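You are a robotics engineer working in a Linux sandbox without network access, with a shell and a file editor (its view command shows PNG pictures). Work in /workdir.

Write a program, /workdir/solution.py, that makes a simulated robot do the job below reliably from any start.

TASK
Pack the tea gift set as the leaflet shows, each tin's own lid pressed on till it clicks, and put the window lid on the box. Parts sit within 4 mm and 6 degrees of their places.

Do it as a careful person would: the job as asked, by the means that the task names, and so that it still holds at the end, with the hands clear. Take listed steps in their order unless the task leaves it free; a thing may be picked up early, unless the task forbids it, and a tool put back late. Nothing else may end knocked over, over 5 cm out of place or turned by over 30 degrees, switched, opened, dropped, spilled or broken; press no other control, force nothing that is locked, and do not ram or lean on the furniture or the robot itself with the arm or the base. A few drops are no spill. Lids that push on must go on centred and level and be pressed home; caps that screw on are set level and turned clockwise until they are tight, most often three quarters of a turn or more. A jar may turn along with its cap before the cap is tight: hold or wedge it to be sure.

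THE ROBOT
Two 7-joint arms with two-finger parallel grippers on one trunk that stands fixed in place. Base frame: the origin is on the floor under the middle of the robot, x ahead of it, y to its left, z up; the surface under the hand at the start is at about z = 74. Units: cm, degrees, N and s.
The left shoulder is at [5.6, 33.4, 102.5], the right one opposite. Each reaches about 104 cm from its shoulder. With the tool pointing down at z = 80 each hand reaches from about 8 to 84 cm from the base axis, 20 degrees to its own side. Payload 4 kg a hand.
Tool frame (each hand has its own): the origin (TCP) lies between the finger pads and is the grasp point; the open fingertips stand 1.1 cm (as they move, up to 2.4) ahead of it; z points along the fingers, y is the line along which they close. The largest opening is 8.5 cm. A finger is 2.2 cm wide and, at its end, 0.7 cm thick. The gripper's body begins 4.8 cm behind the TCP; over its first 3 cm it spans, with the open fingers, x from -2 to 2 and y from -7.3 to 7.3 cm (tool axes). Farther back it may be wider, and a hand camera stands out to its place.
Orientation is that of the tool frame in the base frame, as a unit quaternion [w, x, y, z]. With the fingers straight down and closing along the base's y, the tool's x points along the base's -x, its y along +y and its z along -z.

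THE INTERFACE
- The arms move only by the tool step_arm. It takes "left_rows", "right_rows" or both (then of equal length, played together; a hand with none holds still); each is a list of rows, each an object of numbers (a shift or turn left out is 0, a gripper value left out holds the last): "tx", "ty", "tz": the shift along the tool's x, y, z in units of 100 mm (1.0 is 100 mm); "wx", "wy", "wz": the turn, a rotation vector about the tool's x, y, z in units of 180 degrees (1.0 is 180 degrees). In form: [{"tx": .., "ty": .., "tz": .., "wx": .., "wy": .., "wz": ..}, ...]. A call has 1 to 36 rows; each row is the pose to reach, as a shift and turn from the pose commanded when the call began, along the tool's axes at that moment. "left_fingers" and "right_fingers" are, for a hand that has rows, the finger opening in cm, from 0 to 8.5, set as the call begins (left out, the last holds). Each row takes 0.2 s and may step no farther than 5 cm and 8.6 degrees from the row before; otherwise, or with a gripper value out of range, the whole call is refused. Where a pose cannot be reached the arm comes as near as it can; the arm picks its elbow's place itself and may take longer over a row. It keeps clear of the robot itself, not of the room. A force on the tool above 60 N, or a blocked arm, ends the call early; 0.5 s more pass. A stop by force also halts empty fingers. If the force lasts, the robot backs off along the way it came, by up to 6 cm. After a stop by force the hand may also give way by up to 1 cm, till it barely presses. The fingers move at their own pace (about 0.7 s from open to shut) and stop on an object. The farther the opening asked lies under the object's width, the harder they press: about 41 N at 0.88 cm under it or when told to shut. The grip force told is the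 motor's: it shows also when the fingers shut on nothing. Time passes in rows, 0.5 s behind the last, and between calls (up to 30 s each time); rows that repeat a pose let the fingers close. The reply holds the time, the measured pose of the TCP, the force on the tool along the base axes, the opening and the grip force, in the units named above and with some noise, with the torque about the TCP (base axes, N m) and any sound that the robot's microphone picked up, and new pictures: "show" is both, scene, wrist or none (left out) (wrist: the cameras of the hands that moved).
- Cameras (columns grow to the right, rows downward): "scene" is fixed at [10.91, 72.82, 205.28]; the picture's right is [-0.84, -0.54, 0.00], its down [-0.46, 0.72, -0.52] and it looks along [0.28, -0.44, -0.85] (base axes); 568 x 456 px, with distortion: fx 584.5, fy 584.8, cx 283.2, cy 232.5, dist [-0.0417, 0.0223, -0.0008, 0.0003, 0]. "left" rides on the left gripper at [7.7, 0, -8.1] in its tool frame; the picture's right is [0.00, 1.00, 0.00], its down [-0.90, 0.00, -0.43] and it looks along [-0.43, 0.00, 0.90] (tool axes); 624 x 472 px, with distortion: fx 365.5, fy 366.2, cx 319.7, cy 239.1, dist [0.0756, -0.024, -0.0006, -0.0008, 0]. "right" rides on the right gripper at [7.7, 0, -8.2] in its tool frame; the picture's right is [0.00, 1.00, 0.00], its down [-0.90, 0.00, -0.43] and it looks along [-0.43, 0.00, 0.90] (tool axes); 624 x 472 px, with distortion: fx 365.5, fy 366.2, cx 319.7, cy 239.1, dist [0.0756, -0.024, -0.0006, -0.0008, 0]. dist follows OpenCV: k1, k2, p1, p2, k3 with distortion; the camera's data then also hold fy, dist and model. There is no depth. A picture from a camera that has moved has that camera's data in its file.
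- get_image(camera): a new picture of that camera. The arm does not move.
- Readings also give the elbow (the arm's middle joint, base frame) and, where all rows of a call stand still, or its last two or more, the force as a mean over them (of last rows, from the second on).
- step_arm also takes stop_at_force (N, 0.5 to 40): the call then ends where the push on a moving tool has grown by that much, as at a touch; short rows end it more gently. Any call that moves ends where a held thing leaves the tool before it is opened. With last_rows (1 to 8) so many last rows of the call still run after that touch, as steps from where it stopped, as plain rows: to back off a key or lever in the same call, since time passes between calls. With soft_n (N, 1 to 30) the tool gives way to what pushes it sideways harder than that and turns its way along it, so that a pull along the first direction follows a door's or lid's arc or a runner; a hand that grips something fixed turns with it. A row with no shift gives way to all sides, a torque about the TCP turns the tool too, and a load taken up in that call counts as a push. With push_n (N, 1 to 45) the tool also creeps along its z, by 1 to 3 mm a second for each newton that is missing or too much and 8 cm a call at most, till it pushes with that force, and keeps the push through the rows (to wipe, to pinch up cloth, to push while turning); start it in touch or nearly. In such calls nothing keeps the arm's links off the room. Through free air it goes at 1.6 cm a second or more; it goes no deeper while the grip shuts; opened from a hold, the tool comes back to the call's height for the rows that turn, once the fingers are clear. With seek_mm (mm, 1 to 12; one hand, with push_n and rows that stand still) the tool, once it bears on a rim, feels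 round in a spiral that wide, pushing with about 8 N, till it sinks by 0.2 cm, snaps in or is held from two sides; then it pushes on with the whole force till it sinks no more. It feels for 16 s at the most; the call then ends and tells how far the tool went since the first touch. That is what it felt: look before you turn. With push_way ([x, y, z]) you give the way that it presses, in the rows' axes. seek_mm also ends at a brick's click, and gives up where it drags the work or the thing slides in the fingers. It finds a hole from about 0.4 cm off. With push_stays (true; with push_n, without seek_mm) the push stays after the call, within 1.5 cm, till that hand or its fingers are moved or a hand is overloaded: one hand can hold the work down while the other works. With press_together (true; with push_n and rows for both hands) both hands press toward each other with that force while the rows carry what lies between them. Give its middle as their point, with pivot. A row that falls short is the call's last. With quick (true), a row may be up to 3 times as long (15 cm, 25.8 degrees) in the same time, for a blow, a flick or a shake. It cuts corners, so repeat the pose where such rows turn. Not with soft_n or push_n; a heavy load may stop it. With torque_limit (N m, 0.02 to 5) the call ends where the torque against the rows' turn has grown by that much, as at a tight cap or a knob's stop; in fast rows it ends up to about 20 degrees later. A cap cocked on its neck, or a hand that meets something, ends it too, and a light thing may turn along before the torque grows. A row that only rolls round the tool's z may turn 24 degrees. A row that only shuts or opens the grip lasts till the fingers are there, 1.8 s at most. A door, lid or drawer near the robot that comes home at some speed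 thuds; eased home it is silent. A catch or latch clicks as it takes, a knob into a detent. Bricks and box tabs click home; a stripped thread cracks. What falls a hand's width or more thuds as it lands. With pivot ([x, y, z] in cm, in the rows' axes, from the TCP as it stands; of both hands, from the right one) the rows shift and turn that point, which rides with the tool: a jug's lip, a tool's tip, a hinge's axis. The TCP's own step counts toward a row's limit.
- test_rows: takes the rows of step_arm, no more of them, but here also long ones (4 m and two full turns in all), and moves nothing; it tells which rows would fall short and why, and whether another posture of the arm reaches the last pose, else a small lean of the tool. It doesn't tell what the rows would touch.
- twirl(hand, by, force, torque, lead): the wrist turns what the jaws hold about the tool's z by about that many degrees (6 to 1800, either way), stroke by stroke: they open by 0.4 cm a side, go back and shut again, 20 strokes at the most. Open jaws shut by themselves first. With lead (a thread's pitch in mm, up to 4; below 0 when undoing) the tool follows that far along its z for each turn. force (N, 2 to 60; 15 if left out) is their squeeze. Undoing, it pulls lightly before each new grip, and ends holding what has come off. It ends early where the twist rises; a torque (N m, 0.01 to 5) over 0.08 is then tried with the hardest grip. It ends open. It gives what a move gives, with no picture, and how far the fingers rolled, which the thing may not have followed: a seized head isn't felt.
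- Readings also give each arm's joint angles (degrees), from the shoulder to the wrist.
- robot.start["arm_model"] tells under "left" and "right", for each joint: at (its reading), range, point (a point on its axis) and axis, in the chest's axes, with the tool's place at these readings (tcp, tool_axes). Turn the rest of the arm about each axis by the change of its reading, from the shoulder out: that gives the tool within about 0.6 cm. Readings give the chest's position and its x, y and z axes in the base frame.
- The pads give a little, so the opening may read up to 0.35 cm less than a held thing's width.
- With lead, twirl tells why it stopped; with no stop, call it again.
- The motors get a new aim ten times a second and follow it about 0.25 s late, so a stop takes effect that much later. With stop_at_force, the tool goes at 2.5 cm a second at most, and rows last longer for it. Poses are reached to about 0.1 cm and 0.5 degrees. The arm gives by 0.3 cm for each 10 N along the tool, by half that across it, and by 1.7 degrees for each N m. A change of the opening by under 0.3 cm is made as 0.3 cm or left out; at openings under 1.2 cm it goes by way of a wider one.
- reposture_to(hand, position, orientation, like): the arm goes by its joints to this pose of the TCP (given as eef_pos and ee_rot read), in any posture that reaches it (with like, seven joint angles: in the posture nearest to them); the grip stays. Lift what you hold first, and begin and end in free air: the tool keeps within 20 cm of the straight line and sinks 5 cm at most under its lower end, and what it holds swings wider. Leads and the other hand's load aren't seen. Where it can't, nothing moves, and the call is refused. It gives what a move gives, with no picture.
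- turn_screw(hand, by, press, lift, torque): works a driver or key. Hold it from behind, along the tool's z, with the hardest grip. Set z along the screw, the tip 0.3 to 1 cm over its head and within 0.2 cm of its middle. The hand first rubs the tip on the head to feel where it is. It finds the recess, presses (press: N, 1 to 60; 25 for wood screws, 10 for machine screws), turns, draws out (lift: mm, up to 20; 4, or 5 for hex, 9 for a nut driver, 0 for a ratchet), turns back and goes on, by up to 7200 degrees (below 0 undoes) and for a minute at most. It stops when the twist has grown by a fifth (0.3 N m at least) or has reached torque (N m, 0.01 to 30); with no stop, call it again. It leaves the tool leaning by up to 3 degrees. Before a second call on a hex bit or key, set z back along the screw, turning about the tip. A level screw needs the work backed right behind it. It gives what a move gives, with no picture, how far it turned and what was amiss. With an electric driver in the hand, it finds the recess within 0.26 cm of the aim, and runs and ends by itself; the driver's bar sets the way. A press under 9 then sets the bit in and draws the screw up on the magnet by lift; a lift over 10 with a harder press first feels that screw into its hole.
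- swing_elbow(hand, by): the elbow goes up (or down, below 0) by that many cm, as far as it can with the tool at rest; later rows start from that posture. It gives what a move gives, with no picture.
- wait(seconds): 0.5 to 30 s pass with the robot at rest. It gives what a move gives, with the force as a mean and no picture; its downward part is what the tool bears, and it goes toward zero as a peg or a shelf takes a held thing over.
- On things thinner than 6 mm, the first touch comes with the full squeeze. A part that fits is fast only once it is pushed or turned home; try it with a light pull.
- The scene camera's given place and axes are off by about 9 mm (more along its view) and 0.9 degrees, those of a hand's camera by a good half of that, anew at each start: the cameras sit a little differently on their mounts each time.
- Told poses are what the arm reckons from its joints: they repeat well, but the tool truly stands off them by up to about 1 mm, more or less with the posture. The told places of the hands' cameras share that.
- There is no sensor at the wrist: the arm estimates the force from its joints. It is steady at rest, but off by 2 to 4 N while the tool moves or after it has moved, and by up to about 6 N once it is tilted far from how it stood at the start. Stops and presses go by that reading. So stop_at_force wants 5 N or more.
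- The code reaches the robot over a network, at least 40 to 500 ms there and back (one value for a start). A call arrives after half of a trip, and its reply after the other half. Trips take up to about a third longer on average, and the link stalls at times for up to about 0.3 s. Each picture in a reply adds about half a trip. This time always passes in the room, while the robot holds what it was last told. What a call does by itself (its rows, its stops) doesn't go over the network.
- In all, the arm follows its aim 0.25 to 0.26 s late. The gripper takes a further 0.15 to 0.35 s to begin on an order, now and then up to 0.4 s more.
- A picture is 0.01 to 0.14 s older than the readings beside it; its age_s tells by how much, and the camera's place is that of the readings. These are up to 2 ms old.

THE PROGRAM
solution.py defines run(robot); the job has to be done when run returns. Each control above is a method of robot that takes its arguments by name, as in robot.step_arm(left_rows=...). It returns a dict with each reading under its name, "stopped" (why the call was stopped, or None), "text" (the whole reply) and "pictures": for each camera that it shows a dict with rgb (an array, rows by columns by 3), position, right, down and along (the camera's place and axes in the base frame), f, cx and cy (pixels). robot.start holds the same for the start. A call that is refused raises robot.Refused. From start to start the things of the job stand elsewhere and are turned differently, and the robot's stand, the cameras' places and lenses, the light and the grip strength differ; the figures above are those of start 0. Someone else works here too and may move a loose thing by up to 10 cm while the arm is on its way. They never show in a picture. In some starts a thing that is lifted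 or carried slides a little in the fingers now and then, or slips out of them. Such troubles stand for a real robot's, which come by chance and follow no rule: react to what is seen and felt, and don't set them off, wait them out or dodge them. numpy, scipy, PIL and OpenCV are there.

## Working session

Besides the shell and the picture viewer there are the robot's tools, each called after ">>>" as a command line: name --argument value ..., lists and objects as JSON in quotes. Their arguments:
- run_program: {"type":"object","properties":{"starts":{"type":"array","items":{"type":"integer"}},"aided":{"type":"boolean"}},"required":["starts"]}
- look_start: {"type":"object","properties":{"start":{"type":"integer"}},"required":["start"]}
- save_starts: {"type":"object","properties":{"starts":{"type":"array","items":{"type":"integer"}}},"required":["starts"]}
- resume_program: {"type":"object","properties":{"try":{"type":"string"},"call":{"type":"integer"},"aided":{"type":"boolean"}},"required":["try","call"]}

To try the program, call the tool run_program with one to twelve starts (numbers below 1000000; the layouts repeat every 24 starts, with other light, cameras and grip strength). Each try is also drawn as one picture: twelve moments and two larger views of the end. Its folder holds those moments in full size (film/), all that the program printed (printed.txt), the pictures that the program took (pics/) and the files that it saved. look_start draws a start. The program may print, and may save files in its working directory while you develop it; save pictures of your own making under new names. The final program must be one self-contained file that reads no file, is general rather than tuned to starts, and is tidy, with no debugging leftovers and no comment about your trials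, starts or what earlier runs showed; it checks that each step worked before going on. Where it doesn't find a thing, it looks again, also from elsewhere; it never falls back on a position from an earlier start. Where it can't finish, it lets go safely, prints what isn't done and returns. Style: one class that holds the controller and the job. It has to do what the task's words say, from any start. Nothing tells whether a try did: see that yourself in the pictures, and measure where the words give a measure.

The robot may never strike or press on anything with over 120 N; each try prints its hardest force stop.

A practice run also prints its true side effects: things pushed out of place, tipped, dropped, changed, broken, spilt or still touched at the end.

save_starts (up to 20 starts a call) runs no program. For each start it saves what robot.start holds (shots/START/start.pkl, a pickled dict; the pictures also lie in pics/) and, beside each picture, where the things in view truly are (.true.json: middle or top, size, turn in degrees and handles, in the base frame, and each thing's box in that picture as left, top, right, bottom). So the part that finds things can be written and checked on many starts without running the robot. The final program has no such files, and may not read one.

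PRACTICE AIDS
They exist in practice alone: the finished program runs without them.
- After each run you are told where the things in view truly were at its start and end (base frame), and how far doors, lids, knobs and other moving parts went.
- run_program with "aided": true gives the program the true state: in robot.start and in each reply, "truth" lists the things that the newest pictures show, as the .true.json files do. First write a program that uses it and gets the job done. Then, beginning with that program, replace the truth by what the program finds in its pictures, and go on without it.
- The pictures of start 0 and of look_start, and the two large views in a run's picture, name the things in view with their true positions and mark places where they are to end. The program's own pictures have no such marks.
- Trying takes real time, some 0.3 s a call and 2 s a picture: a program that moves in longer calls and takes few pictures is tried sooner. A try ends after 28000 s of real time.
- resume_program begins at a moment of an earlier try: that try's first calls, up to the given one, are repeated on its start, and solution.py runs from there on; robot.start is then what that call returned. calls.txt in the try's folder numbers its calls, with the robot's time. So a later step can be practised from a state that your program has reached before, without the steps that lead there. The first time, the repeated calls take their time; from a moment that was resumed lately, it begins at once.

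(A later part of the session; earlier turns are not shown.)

```bash
cd /workdir && ls && wc -l src/*.py && cat build.sh
```

```text
build.sh
cal008.pkl
dv.py
e1.py
e2.py
ed.py
exp_base.py
lib_truth.py
meas.py
mont.py
off1.py
pics
resume.py
runs
sab.py
shots
solution.py
src
src_020
src_022
src_025
start0
sumdev.py
t1.py
t10.py
t11.py
t12.py
t13.py
t14.py
t15.py
t16.py
t17.py
t18.py
t19.py
t2.py
t20.py
t21.py
t22.py
t3.py
t4.py
t5.py
t6.py
t7.py
t8.py
t9.py
view
x1.py
  276 src/a_geometry.py
  405 src/b_vision.py
  129 src/c_planning.py
  592 src/d_packer.py
   89 src/z_dev.py
 1491 total
#!/bin/bash
cd /workdir; cat src/a_*.py src/b_*.py src/c_*.py src/d_*.py > solution.py
[ "$1" = dev ] && cat src/z_dev.py >> solution.py
python3 -c "import ast;ast.parse(open('solution.py').read())"; wc -l solution.py
```

```bash
cd /workdir && cat src/d_packer.py | head -420
```

```text
# ---------------------------------------------------------------------------------- the robot

def new_part(kind, name, tea=None, pocket=(0, 0)):
    return Record(kind=kind, name=name, tea=tea, pocket=pocket, pose=None, packed=False)


class TeaSetPacker:
    """Drives the arms and does the job. A step that doesn't work raises RuntimeError."""

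    def __init__(self, robot):
        self.robot, self.reply = robot, robot.start
        self.aim = {hand: self.tool(hand) for hand in SIDE}
        self.correction = {hand: np.zeros(7) for hand in SIDE}
        self.table_rgb = {}
        self.working = None
        self.load = None
        self.ground = []
        self.nudges = itertools.cycle((4, -5, 0, 7))
        self.clicked = False
        self.box, self.leaflet = new_part("box", "box"), new_part("leaflet", "leaflet")
        self.foam, self.cover = new_part("foam", "foam insert"), new_part("cover", "window lid")
        self.tins = {tea: new_part("tin", f"{tea} tin", tea) for tea in TEA_COLOUR}
        self.lids = {tea: new_part("lid", f"{tea} lid", tea) for tea in TEA_COLOUR}
        self.cups = [new_part("cup", f"cup {n + 1}", pocket=at) for n, at in enumerate(CUP_POCKETS)]
        self.scoop = new_part("scoop", "scoop", pocket=SCOOP_POCKET)
        self.parts = [self.foam, *self.tins.values(), *self.lids.values(), *self.cups, self.scoop, self.cover]

    # ------------------------------------------------------------------------------ moving

    def tool(self, hand):
        w, x, y, z = self.reply[f"{hand}_ee_rot"]
        return frame(self.reply[f"{hand}_eef_pos"], Rotation.from_quat([x, y, z, w]).as_rotvec(degrees=True))

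    def gap(self, hand):
        return self.reply[f"{hand}_finger_gap"]

    def obstacles(self, but=None):
        return [part for part in (self.box, self.leaflet, *self.parts) if part is not but and part.pose is not None]

    def call(self, control, **arguments):
        try:
            self.reply = control(**arguments)
        except self.robot.Refused as refusal:
            raise RuntimeError(f"a move was refused: {refusal}") from refusal
        self.clicked |= "snap" in str(self.reply.get("heard"))

    def play(self, hand, poses, fingers=None, look=False, **options):
        """Runs through poses in one call and keeps track of the commanded pose. Tells why it stopped."""
        steps = inv(self.aim[hand]) @ np.array([*poses, poses[-1]])
        rows = [dict(zip(("tx", "ty", "tz", "wx", "wy", "wz"), map(float, (*step[:3, 3] / 10, *turn_of(step) / 180))))
                for step in steps]
        if fingers is not None:
            options[f"{hand}_fingers"] = float(np.clip(fingers, 0, 8.5))
        self.call(self.robot.step_arm, **{f"{hand}_rows": rows}, show="wrist" if look else "none", **options)
        self.aim[hand], stopped = poses[-1], self.reply["stopped"]
        if stopped and "left the tool" in stopped:
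            if self.load:
                self.load.part.pose = self.tool(hand) @ inv(self.load.hold.tool)
            self.aim[hand], self.load = self.tool(hand), None
            raise RuntimeError("it slipped out of the fingers")
        return stopped

    def glide(self, hand, goal, fingers=None, look=False):
        """Moves straight through free air, starting and ending gently."""
        start = self.aim[hand]
        distance, angle = norm(goal[:3, 3] - start[:3, 3]), between(hand, start, goal, [1])[1]
        legs = int(max(distance / 90, angle / 160)) + 1
        share = np.linspace(0, 1, int(1.5 * max(distance / 4.5, angle / 8) / legs) + 3)[1:]
        for leg in range(legs):
            poses = between(hand, start, goal, (leg + share * share * (3 - 2 * share)) / legs)[0]
            stopped = self.play(hand, poses, fingers, look and leg == legs - 1)
            miss = inv(self.aim[hand]) @ self.tool(hand)
            weight = 1 if norm(miss[:3, 3]) > 0.25 else 0.5
            self.aim[hand] = self.aim[hand] @ frame(weight * miss[:3, 3], weight * turn_of(miss))
            if stopped or norm(miss[:3, 3]) > 1.2 or norm(turn_of(miss)) > 5:
                raise RuntimeError(f"the {hand} hand didn't get where it was sent")

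    def swing(self, hand, goal):
        """Takes an empty hand to a pose high above the table by its joints, into an easy posture."""
        x, y, z, w = map(float, Rotation.from_matrix(goal[:3, :3]).as_quat())
        try:
            self.call(self.robot.reposture_to, hand=hand, position=goal[:3, 3].tolist(), orientation=[w, x, y, z],
                      like=EASY_POSTURE)
            self.aim[hand] = self.tool(hand)
        except RuntimeError:
            self.glide(hand, goal)

    def lower(self, hand, goal, look=False):
        """Comes straight down to the goal, slowly at the end, and stops at a touch. Tells whether it did."""
        drop = self.aim[hand][2, 3] - goal[2, 3]
        poses = [raised(goal, z) for z in (*np.arange(drop - 0.5, 1.1, -0.5), 1, 0.7, 0.45, 0.2) if z < drop]
        touched = self.play(hand, [*poses[-34:], goal], look=look, stop_at_force=7)
        if touched:
            self.aim[hand] = raised(goal, self.tool(hand)[2, 3] - goal[2, 3])
        return bool(touched)

    def feel_along(self, hand, stations):
        """Moves slowly through stations and stops at a firm touch."""
        stations = [self.aim[hand], *stations]
        poses = [pose for a, b in zip(stations, stations[1:]) for pose in between(hand, a, b, (0.25, 0.5, 0.75, 1, 1))[0]]
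        if self.play(hand, poses, stop_at_force=12):
            self.aim[hand] = self.tool(hand)

    def aloft(self, pose):
        """The same tool pose at the height at which the fingers and their load clear the things below."""
        held = self.load and self.load.part
        if held:
            lowest = apply(pose @ inv(self.load.hold.tool), BODY[held.kind])[:, 2].min()
        else:
            lowest = pose[2, 3] + 2.4 * pose[2, 2] - 1.1 * abs(pose[2, 0])
        tops = [top_of(part) + 0.9 for part in self.parts if part is not held and part.pose is not None]
        return raised(pose, max([TRAVEL_Z, *tops]) - lowest)

    def rise(self, hand):
        above = self.aloft(self.aim[hand])
        if above[2, 3] > self.aim[hand][2, 3] + 0.3:
            self.glide(hand, above)

    def spheres(self, hand):
        """The hand and its load, for judging the room around them."""
        spheres = hand_spheres(self.gap(hand))
        if not self.load:
            return spheres
        size, top = footprint(self.load.part.kind), PROFILE[self.load.part.kind][-1][-1]
        skin = np.vstack([ring(np.multiply(size, share), z, count=count)[0]
                          for share, z, count in ((0.2, 0, 8), (0.6, 0, 20), (1, 0, 32), (1, top, 32))])
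        return np.vstack([spheres, np.c_[apply(inv(self.load.hold.tool), skin), np.zeros(len(skin))]])

    def use(self, hand):
        """Has the other hand make way."""
        if self.working not in (None, hand):
            self.park(self.working)
        self.working = hand

    def travel(self, hand, goal, fingers=None, look=False):
        """Goes to a pose at or above the height of travel."""
        self.use(hand)
        self.rise(hand)
        fixtures = [part for part in self.obstacles() if part is self.leaflet]
        *stations, goal = route(hand, self.aim[hand], goal, self.spheres(hand), fixtures)
        for station in stations:
            if min(apart(station, self.aim[hand]), apart(station, goal)) > 0.5:
                self.glide(hand, station, fingers)
        self.glide(hand, goal, fingers, look)

    def park(self, hand):
        """Takes a hand out of the way and unwinds its arm."""
        try:
            self.travel(hand, parked(hand))
        except RuntimeError:
            self.glide(hand, raised(self.aim[hand], 8))
        if np.abs(np.subtract(self.reply[f"{hand}_joint angles"], EASY_POSTURE)).max() > 35:
            self.swing(hand, parked(hand))
        self.working = None

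    # ------------------------------------------------------------------------------ looking

    def view(self, hand):
        """The newest picture of a hand's camera, without what the fingers and the packed foam hide."""
        picture = self.reply["pictures"][hand]
        if hand not in self.table_rgb:
            self.table_rgb[hand] = table_colour(picture)
        view = make_view(picture, self.table_rgb[hand], self.correction[hand])
        view.foam = self.foam.pose if self.foam.packed else None
        fingers = [apply(self.tool(hand), piece) for piece in finger_pieces(self.gap(hand))]
        return without(view, hull_mask(view, fingers, 7 if self.correction[hand].any() else 25))

    def look_at(self, hand, pose, roll, tilt, distance):
        """A picture of a place, with the tool rolled and tilted as nearly as asked as the arm does with ease."""
        options = np.array(list(itertools.product(roll + np.arange(-60, 61, 15), range(0, 51, 10))))
        poses = np.array([camera_over(hand, pose[:3, 3], *option, distance) for option in options])
        costs = effort(hand, poses, 8.5, self.obstacles()) + abs(options - (roll, tilt)) @ (0.03, 0.05)
        try:
            self.travel(hand, poses[np.argmin(costs)], fingers=8.5, look=True)
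        except RuntimeError:
            self.play(hand, [self.aim[hand]], look=True)
        return self.view(hand)

    def overview(self, hand, nudge=0):
        """Pictures of a hand's half of the table from high above."""
        self.use(hand)
        if self.aim[hand][2, 3] < 96:
            self.travel(hand, parked(hand))
        views = []
        for x, y in ((38.6, 13), (38.6, 45), (68.6, 45), (68.6, 13)):
            self.swing(hand, shifted(tool_axes(0, 25.6), (x - nudge, SIDE[hand] * (y + nudge), 111.3)))
            self.play(hand, [self.aim[hand]] * (1 if self.gap(hand) > 8.3 else 5), fingers=8.5, look=True)
            views.append(self.view(hand))
        return views

    def calibrate(self, hand, views):
        """Measures how a hand's camera sits on its mount, from the box's rim seen from several sides."""
        for turn in (0, -30, 20):
            guesses = candidates(views, "box", ("yellow",), TABLE_Z, 6)
            guesses += [] if self.box.pose is None else [self.box.pose]
            box = max(guesses, key=lambda guess: sum(len(m[1]) for m in rim_matches(views, guess)), default=None)
            if box is None or not rim_matches(views, box):
                views = self.overview(hand, 5) + self.overview(hand, -12)
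                continue
            views = views + [self.look_at(hand, raised(box, RIM_HEIGHT), roll + turn, 10, distance)
                             for roll, distance in ((70, 33), (-20, 25), (-110, 30))]
            correction, worst = self.correction[hand], np.inf
            for _ in range(2):
                matches = rim_matches(views, box)
                if len(matches) >= 4:
                    correction, box, worst = solve_camera(matches, box, correction)
                for view in views:
                    set_camera(view, correction)
            if worst < 3:
                self.correction[hand], self.box.pose = correction, box
                return
            views = self.overview(hand, 3)
        raise RuntimeError("the box wasn't found")

    def find(self, part, views, fallen=False):
        """Looks for a loose part in the views and notes its pose. Tells whether it was there."""
        for pose in locate(part, views, fallen):
            taken = (part.kind, "leaflet", "box") if on_table(pose) else (part.kind, "leaflet")
            if not any(covers(other, pose) for other in self.obstacles(but=part) if other.kind in taken):
                part.pose = pose
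                return True
        return False

    def take_stock(self, views, lost=None):
        """Finds the box and the loose parts anew; a lost one may lie anywhere."""
        for box in locate(self.box, views)[:1]:
            self.move_box(min(variants("box", box), key=lambda pose: norm(turn_of(inv(pose) @ self.box.pose))))
        loose = sorted((part for part in self.parts if not part.packed), key=lambda part: part is lost)
        for part in loose:
            part.pose = None
        for part in loose:
            self.find(part, views, fallen=part is lost)

    def look_round(self):
        """Pictures of the whole table, each time from other places."""
        nudge, hands = next(self.nudges), sorted(SIDE, key=lambda hand: hand != self.working)
        return [view for hand in hands for view in self.overview(hand, nudge)]

    def read_leaflet(self, views):
        """Gives the teas their pockets in the leaflet's order and turns the plan of the box as it shows."""
        for _ in range(4):
            order = self.find(self.leaflet, views) and read_order(views, self.leaflet.pose)
            if order:
                for tea, pocket in zip(order, TIN_POCKETS):
                    self.tins[tea].pocket = self.lids[tea].pocket = pocket
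                self.box.pose = min(variants("box", self.box.pose),
                                    key=lambda pose: abs(wrap(yaw_of(pose) - yaw_of(self.leaflet.pose))))
                return
            views = self.look_round()
        raise RuntimeError("the leaflet can't be read")

    def survey(self):
        """Calibrates the cameras, reads the leaflet and finds the parts."""
        views = []
        for hand in SIDE:
            self.swing(hand, parked(hand))
        for hand in SIDE:
            own = self.overview(hand)
            self.calibrate(hand, own)
            views += own
        self.read_leaflet(views)
        self.take_stock(views)
        if any(part.pose is None for part in self.parts):
            self.take_stock(views + self.look_round())
        places = np.array([part.pose[:2, 3] for part in self.obstacles(but=self.leaflet)], np.float32)
        self.ground = [(x, y) for x, y, _ in grid(*WORK_AREA, 3).reshape(-1, 3)
                       if cv2.pointPolygonTest(cv2.convexHull(places), (x, y), True) > -1.5]

    def search(self, part):
        self.take_stock(self.look_round(), lost=part)
        if part.pose is None:
            raise RuntimeError("it wasn't found")

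    def inspect(self, parts):
        """Looks at packed parts from two sides; what doesn't sit at its place counts as loose again."""
        hand = self.working
        across = SIDE[hand] * (yaw_of(self.box.pose) - azimuth(hand, self.box.pose)) % 180 - 90
        views = [self.look_at(hand, raised(self.box.pose, RIM_HEIGHT), across, tilt, 28) for tilt in (0, 50)]
        for part in parts:
            turns = (0, 0, 0) if part.kind in ROUND else (0, 5 if part is self.scoop else 2, 2)
            found = fit_widely(views, part.kind, part.pose, (0.5, 0.5, 0.5, *turns))
            self.note(part, found)
            too_high = (apply(found.pose, BODY[part.kind]) - apply(part.pose, BODY[part.kind]))[:, 2].max()
            seen = found.quality > 0.45 and looks_like(part, views, found.pose)
            if not seen or apart(found.pose, part.pose) > 0.7 or too_high > 0.45:
                print(f"{part.name}: it doesn't sit at its place")
                part.packed, part.pose = False, found.pose if seen else None

    def note(self, part, found):
        pass

    # ------------------------------------------------------------------------------ handling

    def place_of(self, part):
        return self.box.pose @ upright(*part.pocket, SEAT_HEIGHT[part.kind])

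    def move_box(self, pose):
        self.box.pose = pose
        for part in self.parts:
            if part.packed:
                part.pose = self.place_of(part)

    def plan(self, part, target=None):
        """The hand and hold with which a part is best taken from where it is and put at the target, or None."""
        obstacles, plans = self.obstacles(but=part), []
        for hand, hold in itertools.product(SIDE, (righting_holds if toppled(part.pose) else holds)(part.kind)):
            cost, pose = best_variant(hand, part.kind, part.pose, hold, hold.width + 1.6, obstacles)
            if cost < np.inf and target is not None:
                cost += best_variant(hand, part.kind, target, hold, hold.width + 0.5, obstacles)[0]
            plans.append(Record(hand=hand, hold=hold, pose=pose, cost=cost + hold.cost))
        return min((plan for plan in plans if plan.cost < np.inf), key=lambda plan: plan.cost, default=None)

    def take(self, part, plan):
        """Looks at a part from close above, grips it and makes sure that it is held."""
        hand, hold = plan.hand, plan.hold
        self.travel(hand, self.aloft(plan.pose @ hold.tool), fingers=hold.width + 1.6, look=True)
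        views = [self.view(hand)]
        span = (0, 0, 0, 0 if part.kind in ROUND else 3) if on_table(plan.pose) else (0.3, 2, 2, 3)
        found = fit_widely(views, part.kind, plan.pose, (0.8, 0.8, *span), level_axes(part.kind, plan.pose))
        self.note(part, found)
        if found.quality < (0.5 if looks_like(part, views, found.pose) else 0.75):
            raise RuntimeError("it isn't where it was")
        part.pose = found.pose
        self.glide(hand, self.aloft(part.pose @ hold.tool))
        if self.lower(hand, part.pose @ hold.tool):
            raise RuntimeError("the fingers met something")
        soft = part.kind == "foam"
        self.play(hand, [self.aim[hand]] * 4, fingers=hold.width - (1.8 if soft else 0.95), look=True)
        # The fingers centre and align the part; only the misses along their faces remain.
        miss = inv(part.pose @ hold.tool) @ self.tool(hand)
        hold.tool = hold.seen = hold.tool @ frame(miss[:3, 3] * (1, 0, 1), turn_of(miss) * (0, 1, 0))
        self.load = Record(part=part, hand=hand, hold=hold)
        seen = self.sight_load(self.view(hand))
        if seen is None or norm((inv(seen) @ hold.tool)[:3, 3]) > 0.7 or not (soft or abs(self.gap(hand) - hold.width) < 0.4):
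            self.release(1.6)
            raise RuntimeError("the fingers didn't get it well")
        small = part.kind not in ("foam", "cover")
        hold.tool, hold.seen = hold.tool @ frame((0, (inv(hold.tool) @ seen)[1, 3], 0)) if small else seen, seen

    def sight_load(self, view):
        """The tool's pose in the frame of the held part as a picture shows it, or None."""
        part, hand, hold = self.load.part, self.load.hand, self.load.hold
        pads = apply(hold.seen, (0, 0, 1.5))
        centre = upright(*pads[:2], FOAM_HEIGHT if part.kind == "foam" else pads[2], yaw_of(hold.seen))
        squash = strained(1 - self.gap(hand) / hold.width if part.kind == "foam" else 0)
        guess = self.tool(hand) @ inv(hold.seen) @ centre @ squash @ inv(centre)
        found = fit_widely([view], part.kind, guess, SLIDE[part.kind], centre)
        self.load.quality = found.quality
        if found.quality < 0.45:
            return None
        # A squashed thing keeps its size across the squash, which tells how far from the camera it is.
        pose, eye = found.pose @ centre, view.camera[:3, 3]
        pose[:3, :3], strain = polar(pose[:3, :3])
        pose[:3, 3] = eye + (pose[:3, 3] - eye) / np.linalg.eigvalsh(strain[:2, :2])[-1]
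        return centre @ inv(pose) @ self.tool(hand)

    def follow_load(self, view):
        """Notes how the held part has slid in the fingers since it was last seen."""
        part, hand, hold = self.load.part, self.load.hand, self.load.hold
        seen = self.sight_load(view)
        if seen is not None:
            slide = seen @ inv(hold.seen)
            if norm(apply(slide, BODY[part.kind]) - BODY[part.kind], axis=1).max() > 0.12:
                hold.tool, hold.seen = slide @ hold.tool, seen
        part.pose = self.tool(hand) @ inv(hold.tool)
        return seen is not None

    def target_edges(self, part):
        """The edges, in the box's frame, of what a part goes into or onto."""
        if part.kind in ("foam", "cover"):
            return edges_of("box", None, None)
        if part.kind == "lid":
            return edge(*ring((2.3,), 5.2, part.pocket))
        return pocket_edges(part.kind, part.pocket, SEAT_HEIGHT["foam"] + FOAM_HEIGHT)

    def vantage(self, goal, view, tool):
        """A pose above the goal, shifted so that the camera sees past its load where that goes.

        `view` was taken with the load in hand and the tool at `tool`.
        """
        part, hand = self.load.part, self.load.hand
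        view, edges = past(view, [part]), self.target_edges(part)
        shifts = grid(-12, 12, -12, 12, 1.5).reshape(-1, 3)
        poses = np.array([shifted(self.aloft(goal), shift) for shift in shifts])
        points = np.array([apply(tool @ inv(pose) @ self.box.pose, edges[:, :3]) for pose in poses])
        seen = sample(cv2.erode(view.clear, np.ones((25, 25)), borderValue=0), project(view, points))
        fixing = np.linalg.eigvalsh(np.einsum("pe,ei,ej->pij", seen, edges[:, 3:5], edges[:, 3:5]))[:, 0]
        room = clearance(poses, self.spheres(hand), self.obstacles(but=part))
        costs = (0.5 * np.minimum(strain(hand, poses), 99) + 99 * (room < 0.3) + 0.12 * norm(shifts, axis=1)
                 - 5 * np.sqrt(np.maximum(fixing, 0) / (fixing.max() + 1e-6)))
        return poses[np.argmin(costs)]

    def measure_target(self, view):
        """Measures the box and, from the place's own edges, the pose at which the load is to end."""
        part = self.load.part
        standing = [other for other in self.parts if other.packed and other is not self.foam]
        edges = [edges_of("box", None, None)]
        if self.foam.packed:
            edges += [self.target_edges(other) for other in self.parts
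                      if other.kind in POCKET_SIZE and not other.packed]
        box = fit_widely([past(view, [part, *standing])], np.vstack(edges), self.box.pose, (0.8, 0.8, 0, 0, 0, 3))
        if box.quality < 0.5:
            raise RuntimeError("the box isn't where it was")
        self.move_box(box.pose)
        if part.kind in ("foam", "cover"):
            return self.place_of(part)
        view = past(view, [part, *(other for other in standing if other.pocket != part.pocket)])
        if part.kind == "lid":
            tin = self.tins[part.tea]
            near = fit([view], "tin", tin.pose, (0.2, 0.2, 0, 0, 0, 0))
            near.pose = near.pose @ inv(tin.pose) @ box.pose
        else:
            near = fit([view], self.target_edges(part), box.pose,
                       (0.2, 0.2, 0, 0, 0, 1 if part.kind == "scoop" else 0), upright(*part.pocket, 0))
        self.note(part, near)
        if near.quality < 0.3:
            raise RuntimeError("its place isn't free")
        return near.pose @ upright(*part.pocket, SEAT_HEIGHT[part.kind])

    def dip_foam(self, target):
```

```bash
cd /workdir && sed -n 420,600p src/d_packer.py; cat src/z_dev.py
```

```text
    def dip_foam(self, target):
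        """Slides the foam into the box, one end first. Tells how far to its side it has to go instead, or 0."""
        hand, hold = self.load.hand, self.load.hold
        end, rim = np.sign(hold.tool[0, 0]), RIM_HEIGHT - SEAT_HEIGHT["foam"]
        over = end_first(target, end, rim + 0.5) @ hold.tool
        for pose in (self.aloft(over), raised(over, 0.5), over):
            self.glide(hand, pose)
        self.play(hand, [raised(over, -drop) for drop in (0.3, 0.6, 0.8, 1, 1.1, 1.1)], look=True)
        if not self.follow_load(self.view(hand)):
            raise RuntimeError("it doesn't sit well in the fingers")
        left, right = apply(inv(target) @ self.foam.pose, [(13.6 * end, 6.7, 0), (13.6 * end, -6.7, 0)])[:, 2]
        self.note(self.foam, Record(quality=left, pose=right))
        if max(left, right) > rim - 0.25:
            return 0.1 * np.sign(right - left)
        self.feel_along(hand, [pose @ hold.tool for pose in (
            end_first(target, end, 1.8), end_first(target, end, 0.5), raised(target, 0.5))])
        return 0

    def slide_scoop(self, goal):
        """Lowers the scoop short of its slot and slides it up to the slot's far end. Gives the goal from there."""
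        hand, along = self.load.hand, self.box.pose[:3, 0]
        short = shifted(goal, -0.35 * along)
        self.glide(hand, self.aloft(short))
        self.lower(hand, raised(short, 0.2))
        self.feel_along(hand, [shifted(self.aim[hand], 0.6 * along)])
        return shifted(goal, 0.2 * along)

    def put_in(self):
        """Carries the load to its place in the box, lowers it till it sits and lets it go."""
        part, hand, hold = self.load.part, self.load.hand, self.load.hold
        gripped, tool = self.view(hand), self.tool(hand)
        target = best_variant(hand, part.kind, self.place_of(part), hold, hold.width + 0.5, self.obstacles(part))[1]
        turn = inv(self.place_of(part)) @ target
        vantage = self.vantage(target @ hold.tool, gripped, tool)
        for nudge in (0, 0, 0, 0, 0) if part is self.foam else (0, 0.12, -0.12):
            self.travel(hand, vantage, look=True)
            view = self.view(hand)
            if not self.follow_load(view):
                raise RuntimeError("it doesn't sit well in the fingers")
            target = self.measure_target(view) @ turn
            goal = shifted(target @ hold.tool, nudge * np.cross((target @ hold.tool)[:3, 1], (0, 0, -1)))
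            if part is self.foam:
                aside = self.dip_foam(target)
                if aside:
                    turn = turn @ frame((0, aside, 0))
                    continue
                goal = target @ hold.tool
            elif part is self.scoop:
                goal = self.slide_scoop(goal)
            else:
                self.glide(hand, self.aloft(goal))
            self.lower(hand, raised(goal, -0.35), look=True)
            self.follow_load(self.view(hand))
            if part.pose[2, 3] - target[2, 3] < 0.4 * LEDGE_HEIGHT[part.kind]:
                self.release(0.5)
                part.pose = target
                return
        raise RuntimeError("it doesn't go into its place")

    def release(self, play):
        hand, width = self.load.hand, self.load.hold.width
        self.load = None
        self.play(hand, [self.aim[hand]] * 4, fingers=width + play)

    def set_down(self):
        """Puts the load on a free piece of the table, as near to the box as it can."""
        part, hand, hold = self.load.part, self.load.hand, self.load.hold
        lean = rested(part.kind, hold.lean, TABLE_Z)
        spots = np.array([upright(x, y, 0, yaw) for x, y in self.ground for yaw in range(0, 360, 30)]) @ lean
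        spots = spots[np.isfinite(strain(hand, spots @ hold.tool))]
        obstacles = self.obstacles(but=part)
        room = clearance(spots @ hold.tool, self.spheres(hand), obstacles)
        costs = (effort(hand, spots @ hold.tool, hold.width + 1.6, obstacles) + 4 * np.maximum(2.5 - room, 0)
                 + 99 * (outside(apply(inv(self.box.pose), spots[:, :3, 3]), footprint("box")) < 0)
                 + 0.1 * norm(spots[:, :2, 3] - self.box.pose[:2, 3], axis=1))
        for _ in range(3):
            spot = spots[np.argmin(costs)]
            self.travel(hand, self.aloft(spot @ hold.tool))
            self.lower(hand, raised(spot @ hold.tool, -0.3))
            if self.tool(hand)[2, 3] - (spot @ hold.tool)[2, 3] < 0.9:
                break
            costs += 99 * (norm(spots[:, :2, 3] - spot[:2, 3], axis=1) < 8)
        self.release(1.6)
        part.pose = None if toppled(part.pose) else spot

    def press(self, lid, hand):
        """Presses a lid down with the shut fingers, harder and harder, till it clicks."""
        self.rise(hand)
        top = raised(lid.pose, height("lid"))
        options = []
        for tilt in (0, 7, 14, 21, 28):
            tip = Record(tool=tool_axes(0, tilt) @ frame((0.9 * (tilt > 0), 0, -tip_reach(0))))
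            cost, pose = best_variant(hand, "lid", top, tip, 0, self.obstacles(lid))
            options.append((cost + 0.1 * tilt, pose @ tip.tool))
        goal = min(options, key=lambda option: option[0])[1]
        self.travel(hand, self.aloft(goal), fingers=0)
        self.play(hand, [self.aim[hand]] * 2)
        self.lower(hand, raised(goal, -0.5))
        touch = self.aim[hand]
        for depth in np.arange(1, 4.6, 0.5):
            if self.clicked or self.reply[f"{hand}_ft_force"][2] > 45:
                break
            self.play(hand, [raised(touch, 0.25 - depth), raised(touch, -depth)])
        if not self.clicked:
            raise RuntimeError("it didn't click")

    def fetch(self, part):
        """Takes a part so that it can be put in; by way of the table if it has fallen or no hand can do both."""
        for _ in range(4):
            if part.pose is None:
                self.search(part)
            plan = self.plan(part, self.place_of(part)) if on_table(part.pose) else None
            if plan:
                return self.take(part, plan)
            plan = self.plan(part)
            if plan is None:
                raise RuntimeError("no hand reaches it")
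            self.take(part, plan)
            self.set_down()
        raise RuntimeError("no hand reaches both it and its place")

    def pack(self, part):
        for _ in range(ATTEMPTS):
            try:
                self.fetch(part)
                self.clicked = False
                self.put_in()
                if part.kind == "lid":
                    self.press(part, self.working)
                part.packed = True
                return
            except RuntimeError as trouble:
                print(f"{part.name}: {trouble}")
                if self.load:
                    self.set_down()
                part.pose = None
        raise RuntimeError(f"the {part.name} couldn't be packed")

    def pack_all(self, parts, shown):
        """Packs parts in their order, till those that show from outside are seen at their places."""
        for _ in range(4):
            for part in parts:
                if not part.packed:
                    self.pack(part)
            self.inspect(shown)
            if all(part.packed for part in parts):
                return
        raise RuntimeError("not everything stays in its place")

    def withdraw(self):
        """Sets down what is still held and takes the hand away."""
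        try:
            if self.load:
                self.set_down()
            if self.working:
                self.park(self.working)
        except RuntimeError as trouble:
            print(f"While withdrawing: {trouble}")

    def run(self):
        try:
            self.survey()
            self.pack_all(self.parts[:-1], shown=[*self.cups, self.scoop])
            self.pack_all([self.cover], shown=[self.cover])
        except RuntimeError as trouble:
            print(f"Stopped: {trouble}")
        self.withdraw()
        missing = [part.name for part in self.parts if not part.packed]
        print(f"Not packed: {', '.join(missing)}" if missing else "The set is packed and closed.")


def run(robot):
    TeaSetPacker(robot).run()


# ---- development only
import pickle, time, traceback
np.set_printoptions(precision=2, suppress=True, linewidth=200)
NAMES = {"foam": "foam insert", "cup": "tasting cup", "scoop": "bamboo scoop", "cover": "window lid", "box": "tea set box"}
def true_of(self, part, pose):
    name = NAMES.get(part.kind) or (f"{part.tea} tea tin" if part.kind == "tin" else f"{part.tea} tin lid")
    ts = [t for t in self.reply.get("truth", []) if t["name"] == name]
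    if not ts: return "?"
    mid = apply(pose, (0, 0, height(part.kind) / 2))
    t = min(ts, key=lambda t: norm(mid - t["centre"]))
    e = mid - t["centre"]
    s = f"{e}"
    if part.kind not in ROUND: s += f" dyaw {(yaw_of(pose) - t['yaw'] + 90) % 180 - 90:.1f}"
    return s + f" tilt {np.degrees(np.arccos(min(pose[2,2],1))):.1f}/{t['tilt']}"
_print = print
def print(*a, **k):
    _print(*a, **k)
    if "file" not in k: _print("!!", *a, file=DEVLOG, flush=True)
DEVLOG = None
class Dev(TeaSetPacker):
    def __init__(self, robot):
        self.log = []; self.n = 0
        super().__init__(robot)
    def say(self, *a): print(f"[{self.n} {self.reply['time']:.0f}]", *a, file=DEVLOG, flush=True)
    def play(self, hand, poses, fingers=None, look=False, **options):
        try:
            return super().play(hand, poses, fingers, look, **options)
        finally:
            r = self.reply
            if "left the tool" in (r["stopped"] or ""): self.say("  DROP", [(t["name"], t["centre"], t["tilt"]) for t in r.get("truth", []) if t["tilt"] > 2 or norm(np.subtract(t["centre"], self.tool(hand)[:3, 3])[:2]) < 7])
            extra = {k: v for k, v in r.items() if k not in self.robot.start and "joints allow" not in k and "mean" not in k and k != "truth" and "stopped" not in k}
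            e = self.tool(hand)[:3, 3] - poses[-1][:3, 3]
            if extra or r["stopped"] or (norm(e) > 0.3 and self.gap(hand) > 0.5):
                self.say("   ", hand, "at", self.tool(hand)[:3, 3], "e", e, "F", r[hand + "_ft_force"], (r["stopped"] or "").replace("the force on the tool changed by as much as was asked; the commanded pose now lies on the row's line, as far along as the tool got", "touch")[28:150], extra or "")
    def view(self, hand):
        if not self.log or self.log[-1]["n"] != self.n:
            r = dict(self.reply); p = dict(r["pictures"][hand]); p["rgb"] = cv2.imencode(".jpg", p["rgb"], [1, 96, cv2.IMWRITE_JPEG_SAMPLING_FACTOR, cv2.IMWRITE_JPEG_SAMPLING_FACTOR_444])[1]; r["pictures"] = {hand: p}
            state = {k: v for k, v in vars(self).items() if k not in ("robot", "reply", "log", "nudges", "rng") and not callable(v)}
            self.log.append(dict(n=self.n, hand=hand, reply=r, state=pickle.dumps(state)))
        return super().view(hand)
    def calibrate(self, hand, views):
        super().calibrate(hand, views)
        self.say("calib", hand, self.correction[hand], true_of(self, self.box, self.box.pose))
    def take(self, part, plan):
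        self.say("TAKE", part.name, plan.hand, "tilt", round(np.degrees(np.arcsin((plan.pose @ plan.hold.tool)[2, 0]))), "lean", turn_of(plan.hold.lean), "from", part.pose[:3, 3], f"cost {plan.cost:.1f}")
        super().take(part, plan)
    def sight_load(self, view):
        seen = super().sight_load(view); part, hand, hold = self.load.part, self.load.hand, self.load.hold
        if seen is None: self.say("  load NOT SEEN", f"q {self.load.quality:.2f}", "gap", self.gap(hand), true_of(self, part, self.tool(hand) @ inv(hold.tool))); return seen
        d = hold.seen @ inv(seen)
        self.say("  load q", f"{self.load.quality:.2f}", "moved", d[:3, 3], turn_of(d).round(1), "| fit", true_of(self, part, self.tool(hand) @ inv(seen)), "| before", true_of(self, part, self.tool(hand) @ inv(hold.tool)), "gap", self.gap(hand))
        return seen
    def note(self, part, found):
        if np.ndim(found.pose) == 0: return self.say("  dip", f"{found.quality:.2f} {found.pose:.2f}", "T", self.reply[self.load.hand + "_ft_torque"], self.reply[self.load.hand + "_ft_force"])
        self.say("  note", part.name, f"q {found.quality:.2f}", (found.pose - part.pose)[:3, 3] if not self.load else "", f"tilt {np.degrees(np.arccos(min(1, found.pose[2, 2]))):.1f}")
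    def call(self, control, **arguments):
        self.n += 1
        super().call(control, **arguments)
        if "position" in arguments:
            h = arguments["hand"]; e = self.tool(h)[:3, 3] - arguments["position"]
            if norm(e) > 0.2 or self.reply["stopped"] or abs(self.reply[h + "_joint angles"][0]) > 60: self.say("  swing", h, e, self.reply[h + "_joint angles"], self.reply["stopped"])
    def take_stock(self, views, lost=None):
        super().take_stock(views, lost)
        self.say("STOCK", "box", true_of(self, self.box, self.box.pose), "missing", [p.name for p in self.parts if p.pose is None], "lost", lost and lost.pose is not None and (lost.name, lost.pose[:3, 3], round(np.degrees(np.arccos(min(1, lost.pose[2, 2]))), 1)))
    def set_down(self):
        part = self.load.part; super().set_down(); h = self.working
        self.say("  SET DOWN", part.name, self.tool(h)[:3, 3], "heading", round(yaw_of(self.tool(h))), self.reply[h + "_joint angles"])
    def release(self, play):
        part = self.load.part; super().release(play)
        if part.kind == "scoop": self.reply = {**self.reply, "truth": self.robot.get_image(camera=self.working).get("truth", [])}; self.say("  scoop rests", [(t["centre"], t["tilt"]) for t in self.reply["truth"] if "scoop" in t["name"]])
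    def measure_target(self, view):
        t = super().measure_target(view); part = self.load.part
        s = ""
        if part.kind == "lid": s = true_of(self, self.tins[part.tea], raised(t, -4.3))
        elif part.kind in POCKET_SIZE: s = true_of(self, self.foam, t @ upright(*np.negative(part.pocket), 0.4 - SEAT_HEIGHT[part.kind]))
        self.say("  target box-true", true_of(self, self.box, self.box.pose), "| local", (t - self.place_of(part))[:2, 3], "| local-true", s)
        return t
def run(robot):
    global DEVLOG
    DEVLOG = open("dev.txt", "w")
    packer = Dev(robot)
    try:
        packer.run()
    except Exception:
        traceback.print_exc(file=__import__("sys").stdout)
    packer.say("END", [p.name for p in packer.parts if not p.packed], f"cpu {time.process_time():.0f}")
    pickle.dump(packer.log, open("log.pkl", "wb"))
```

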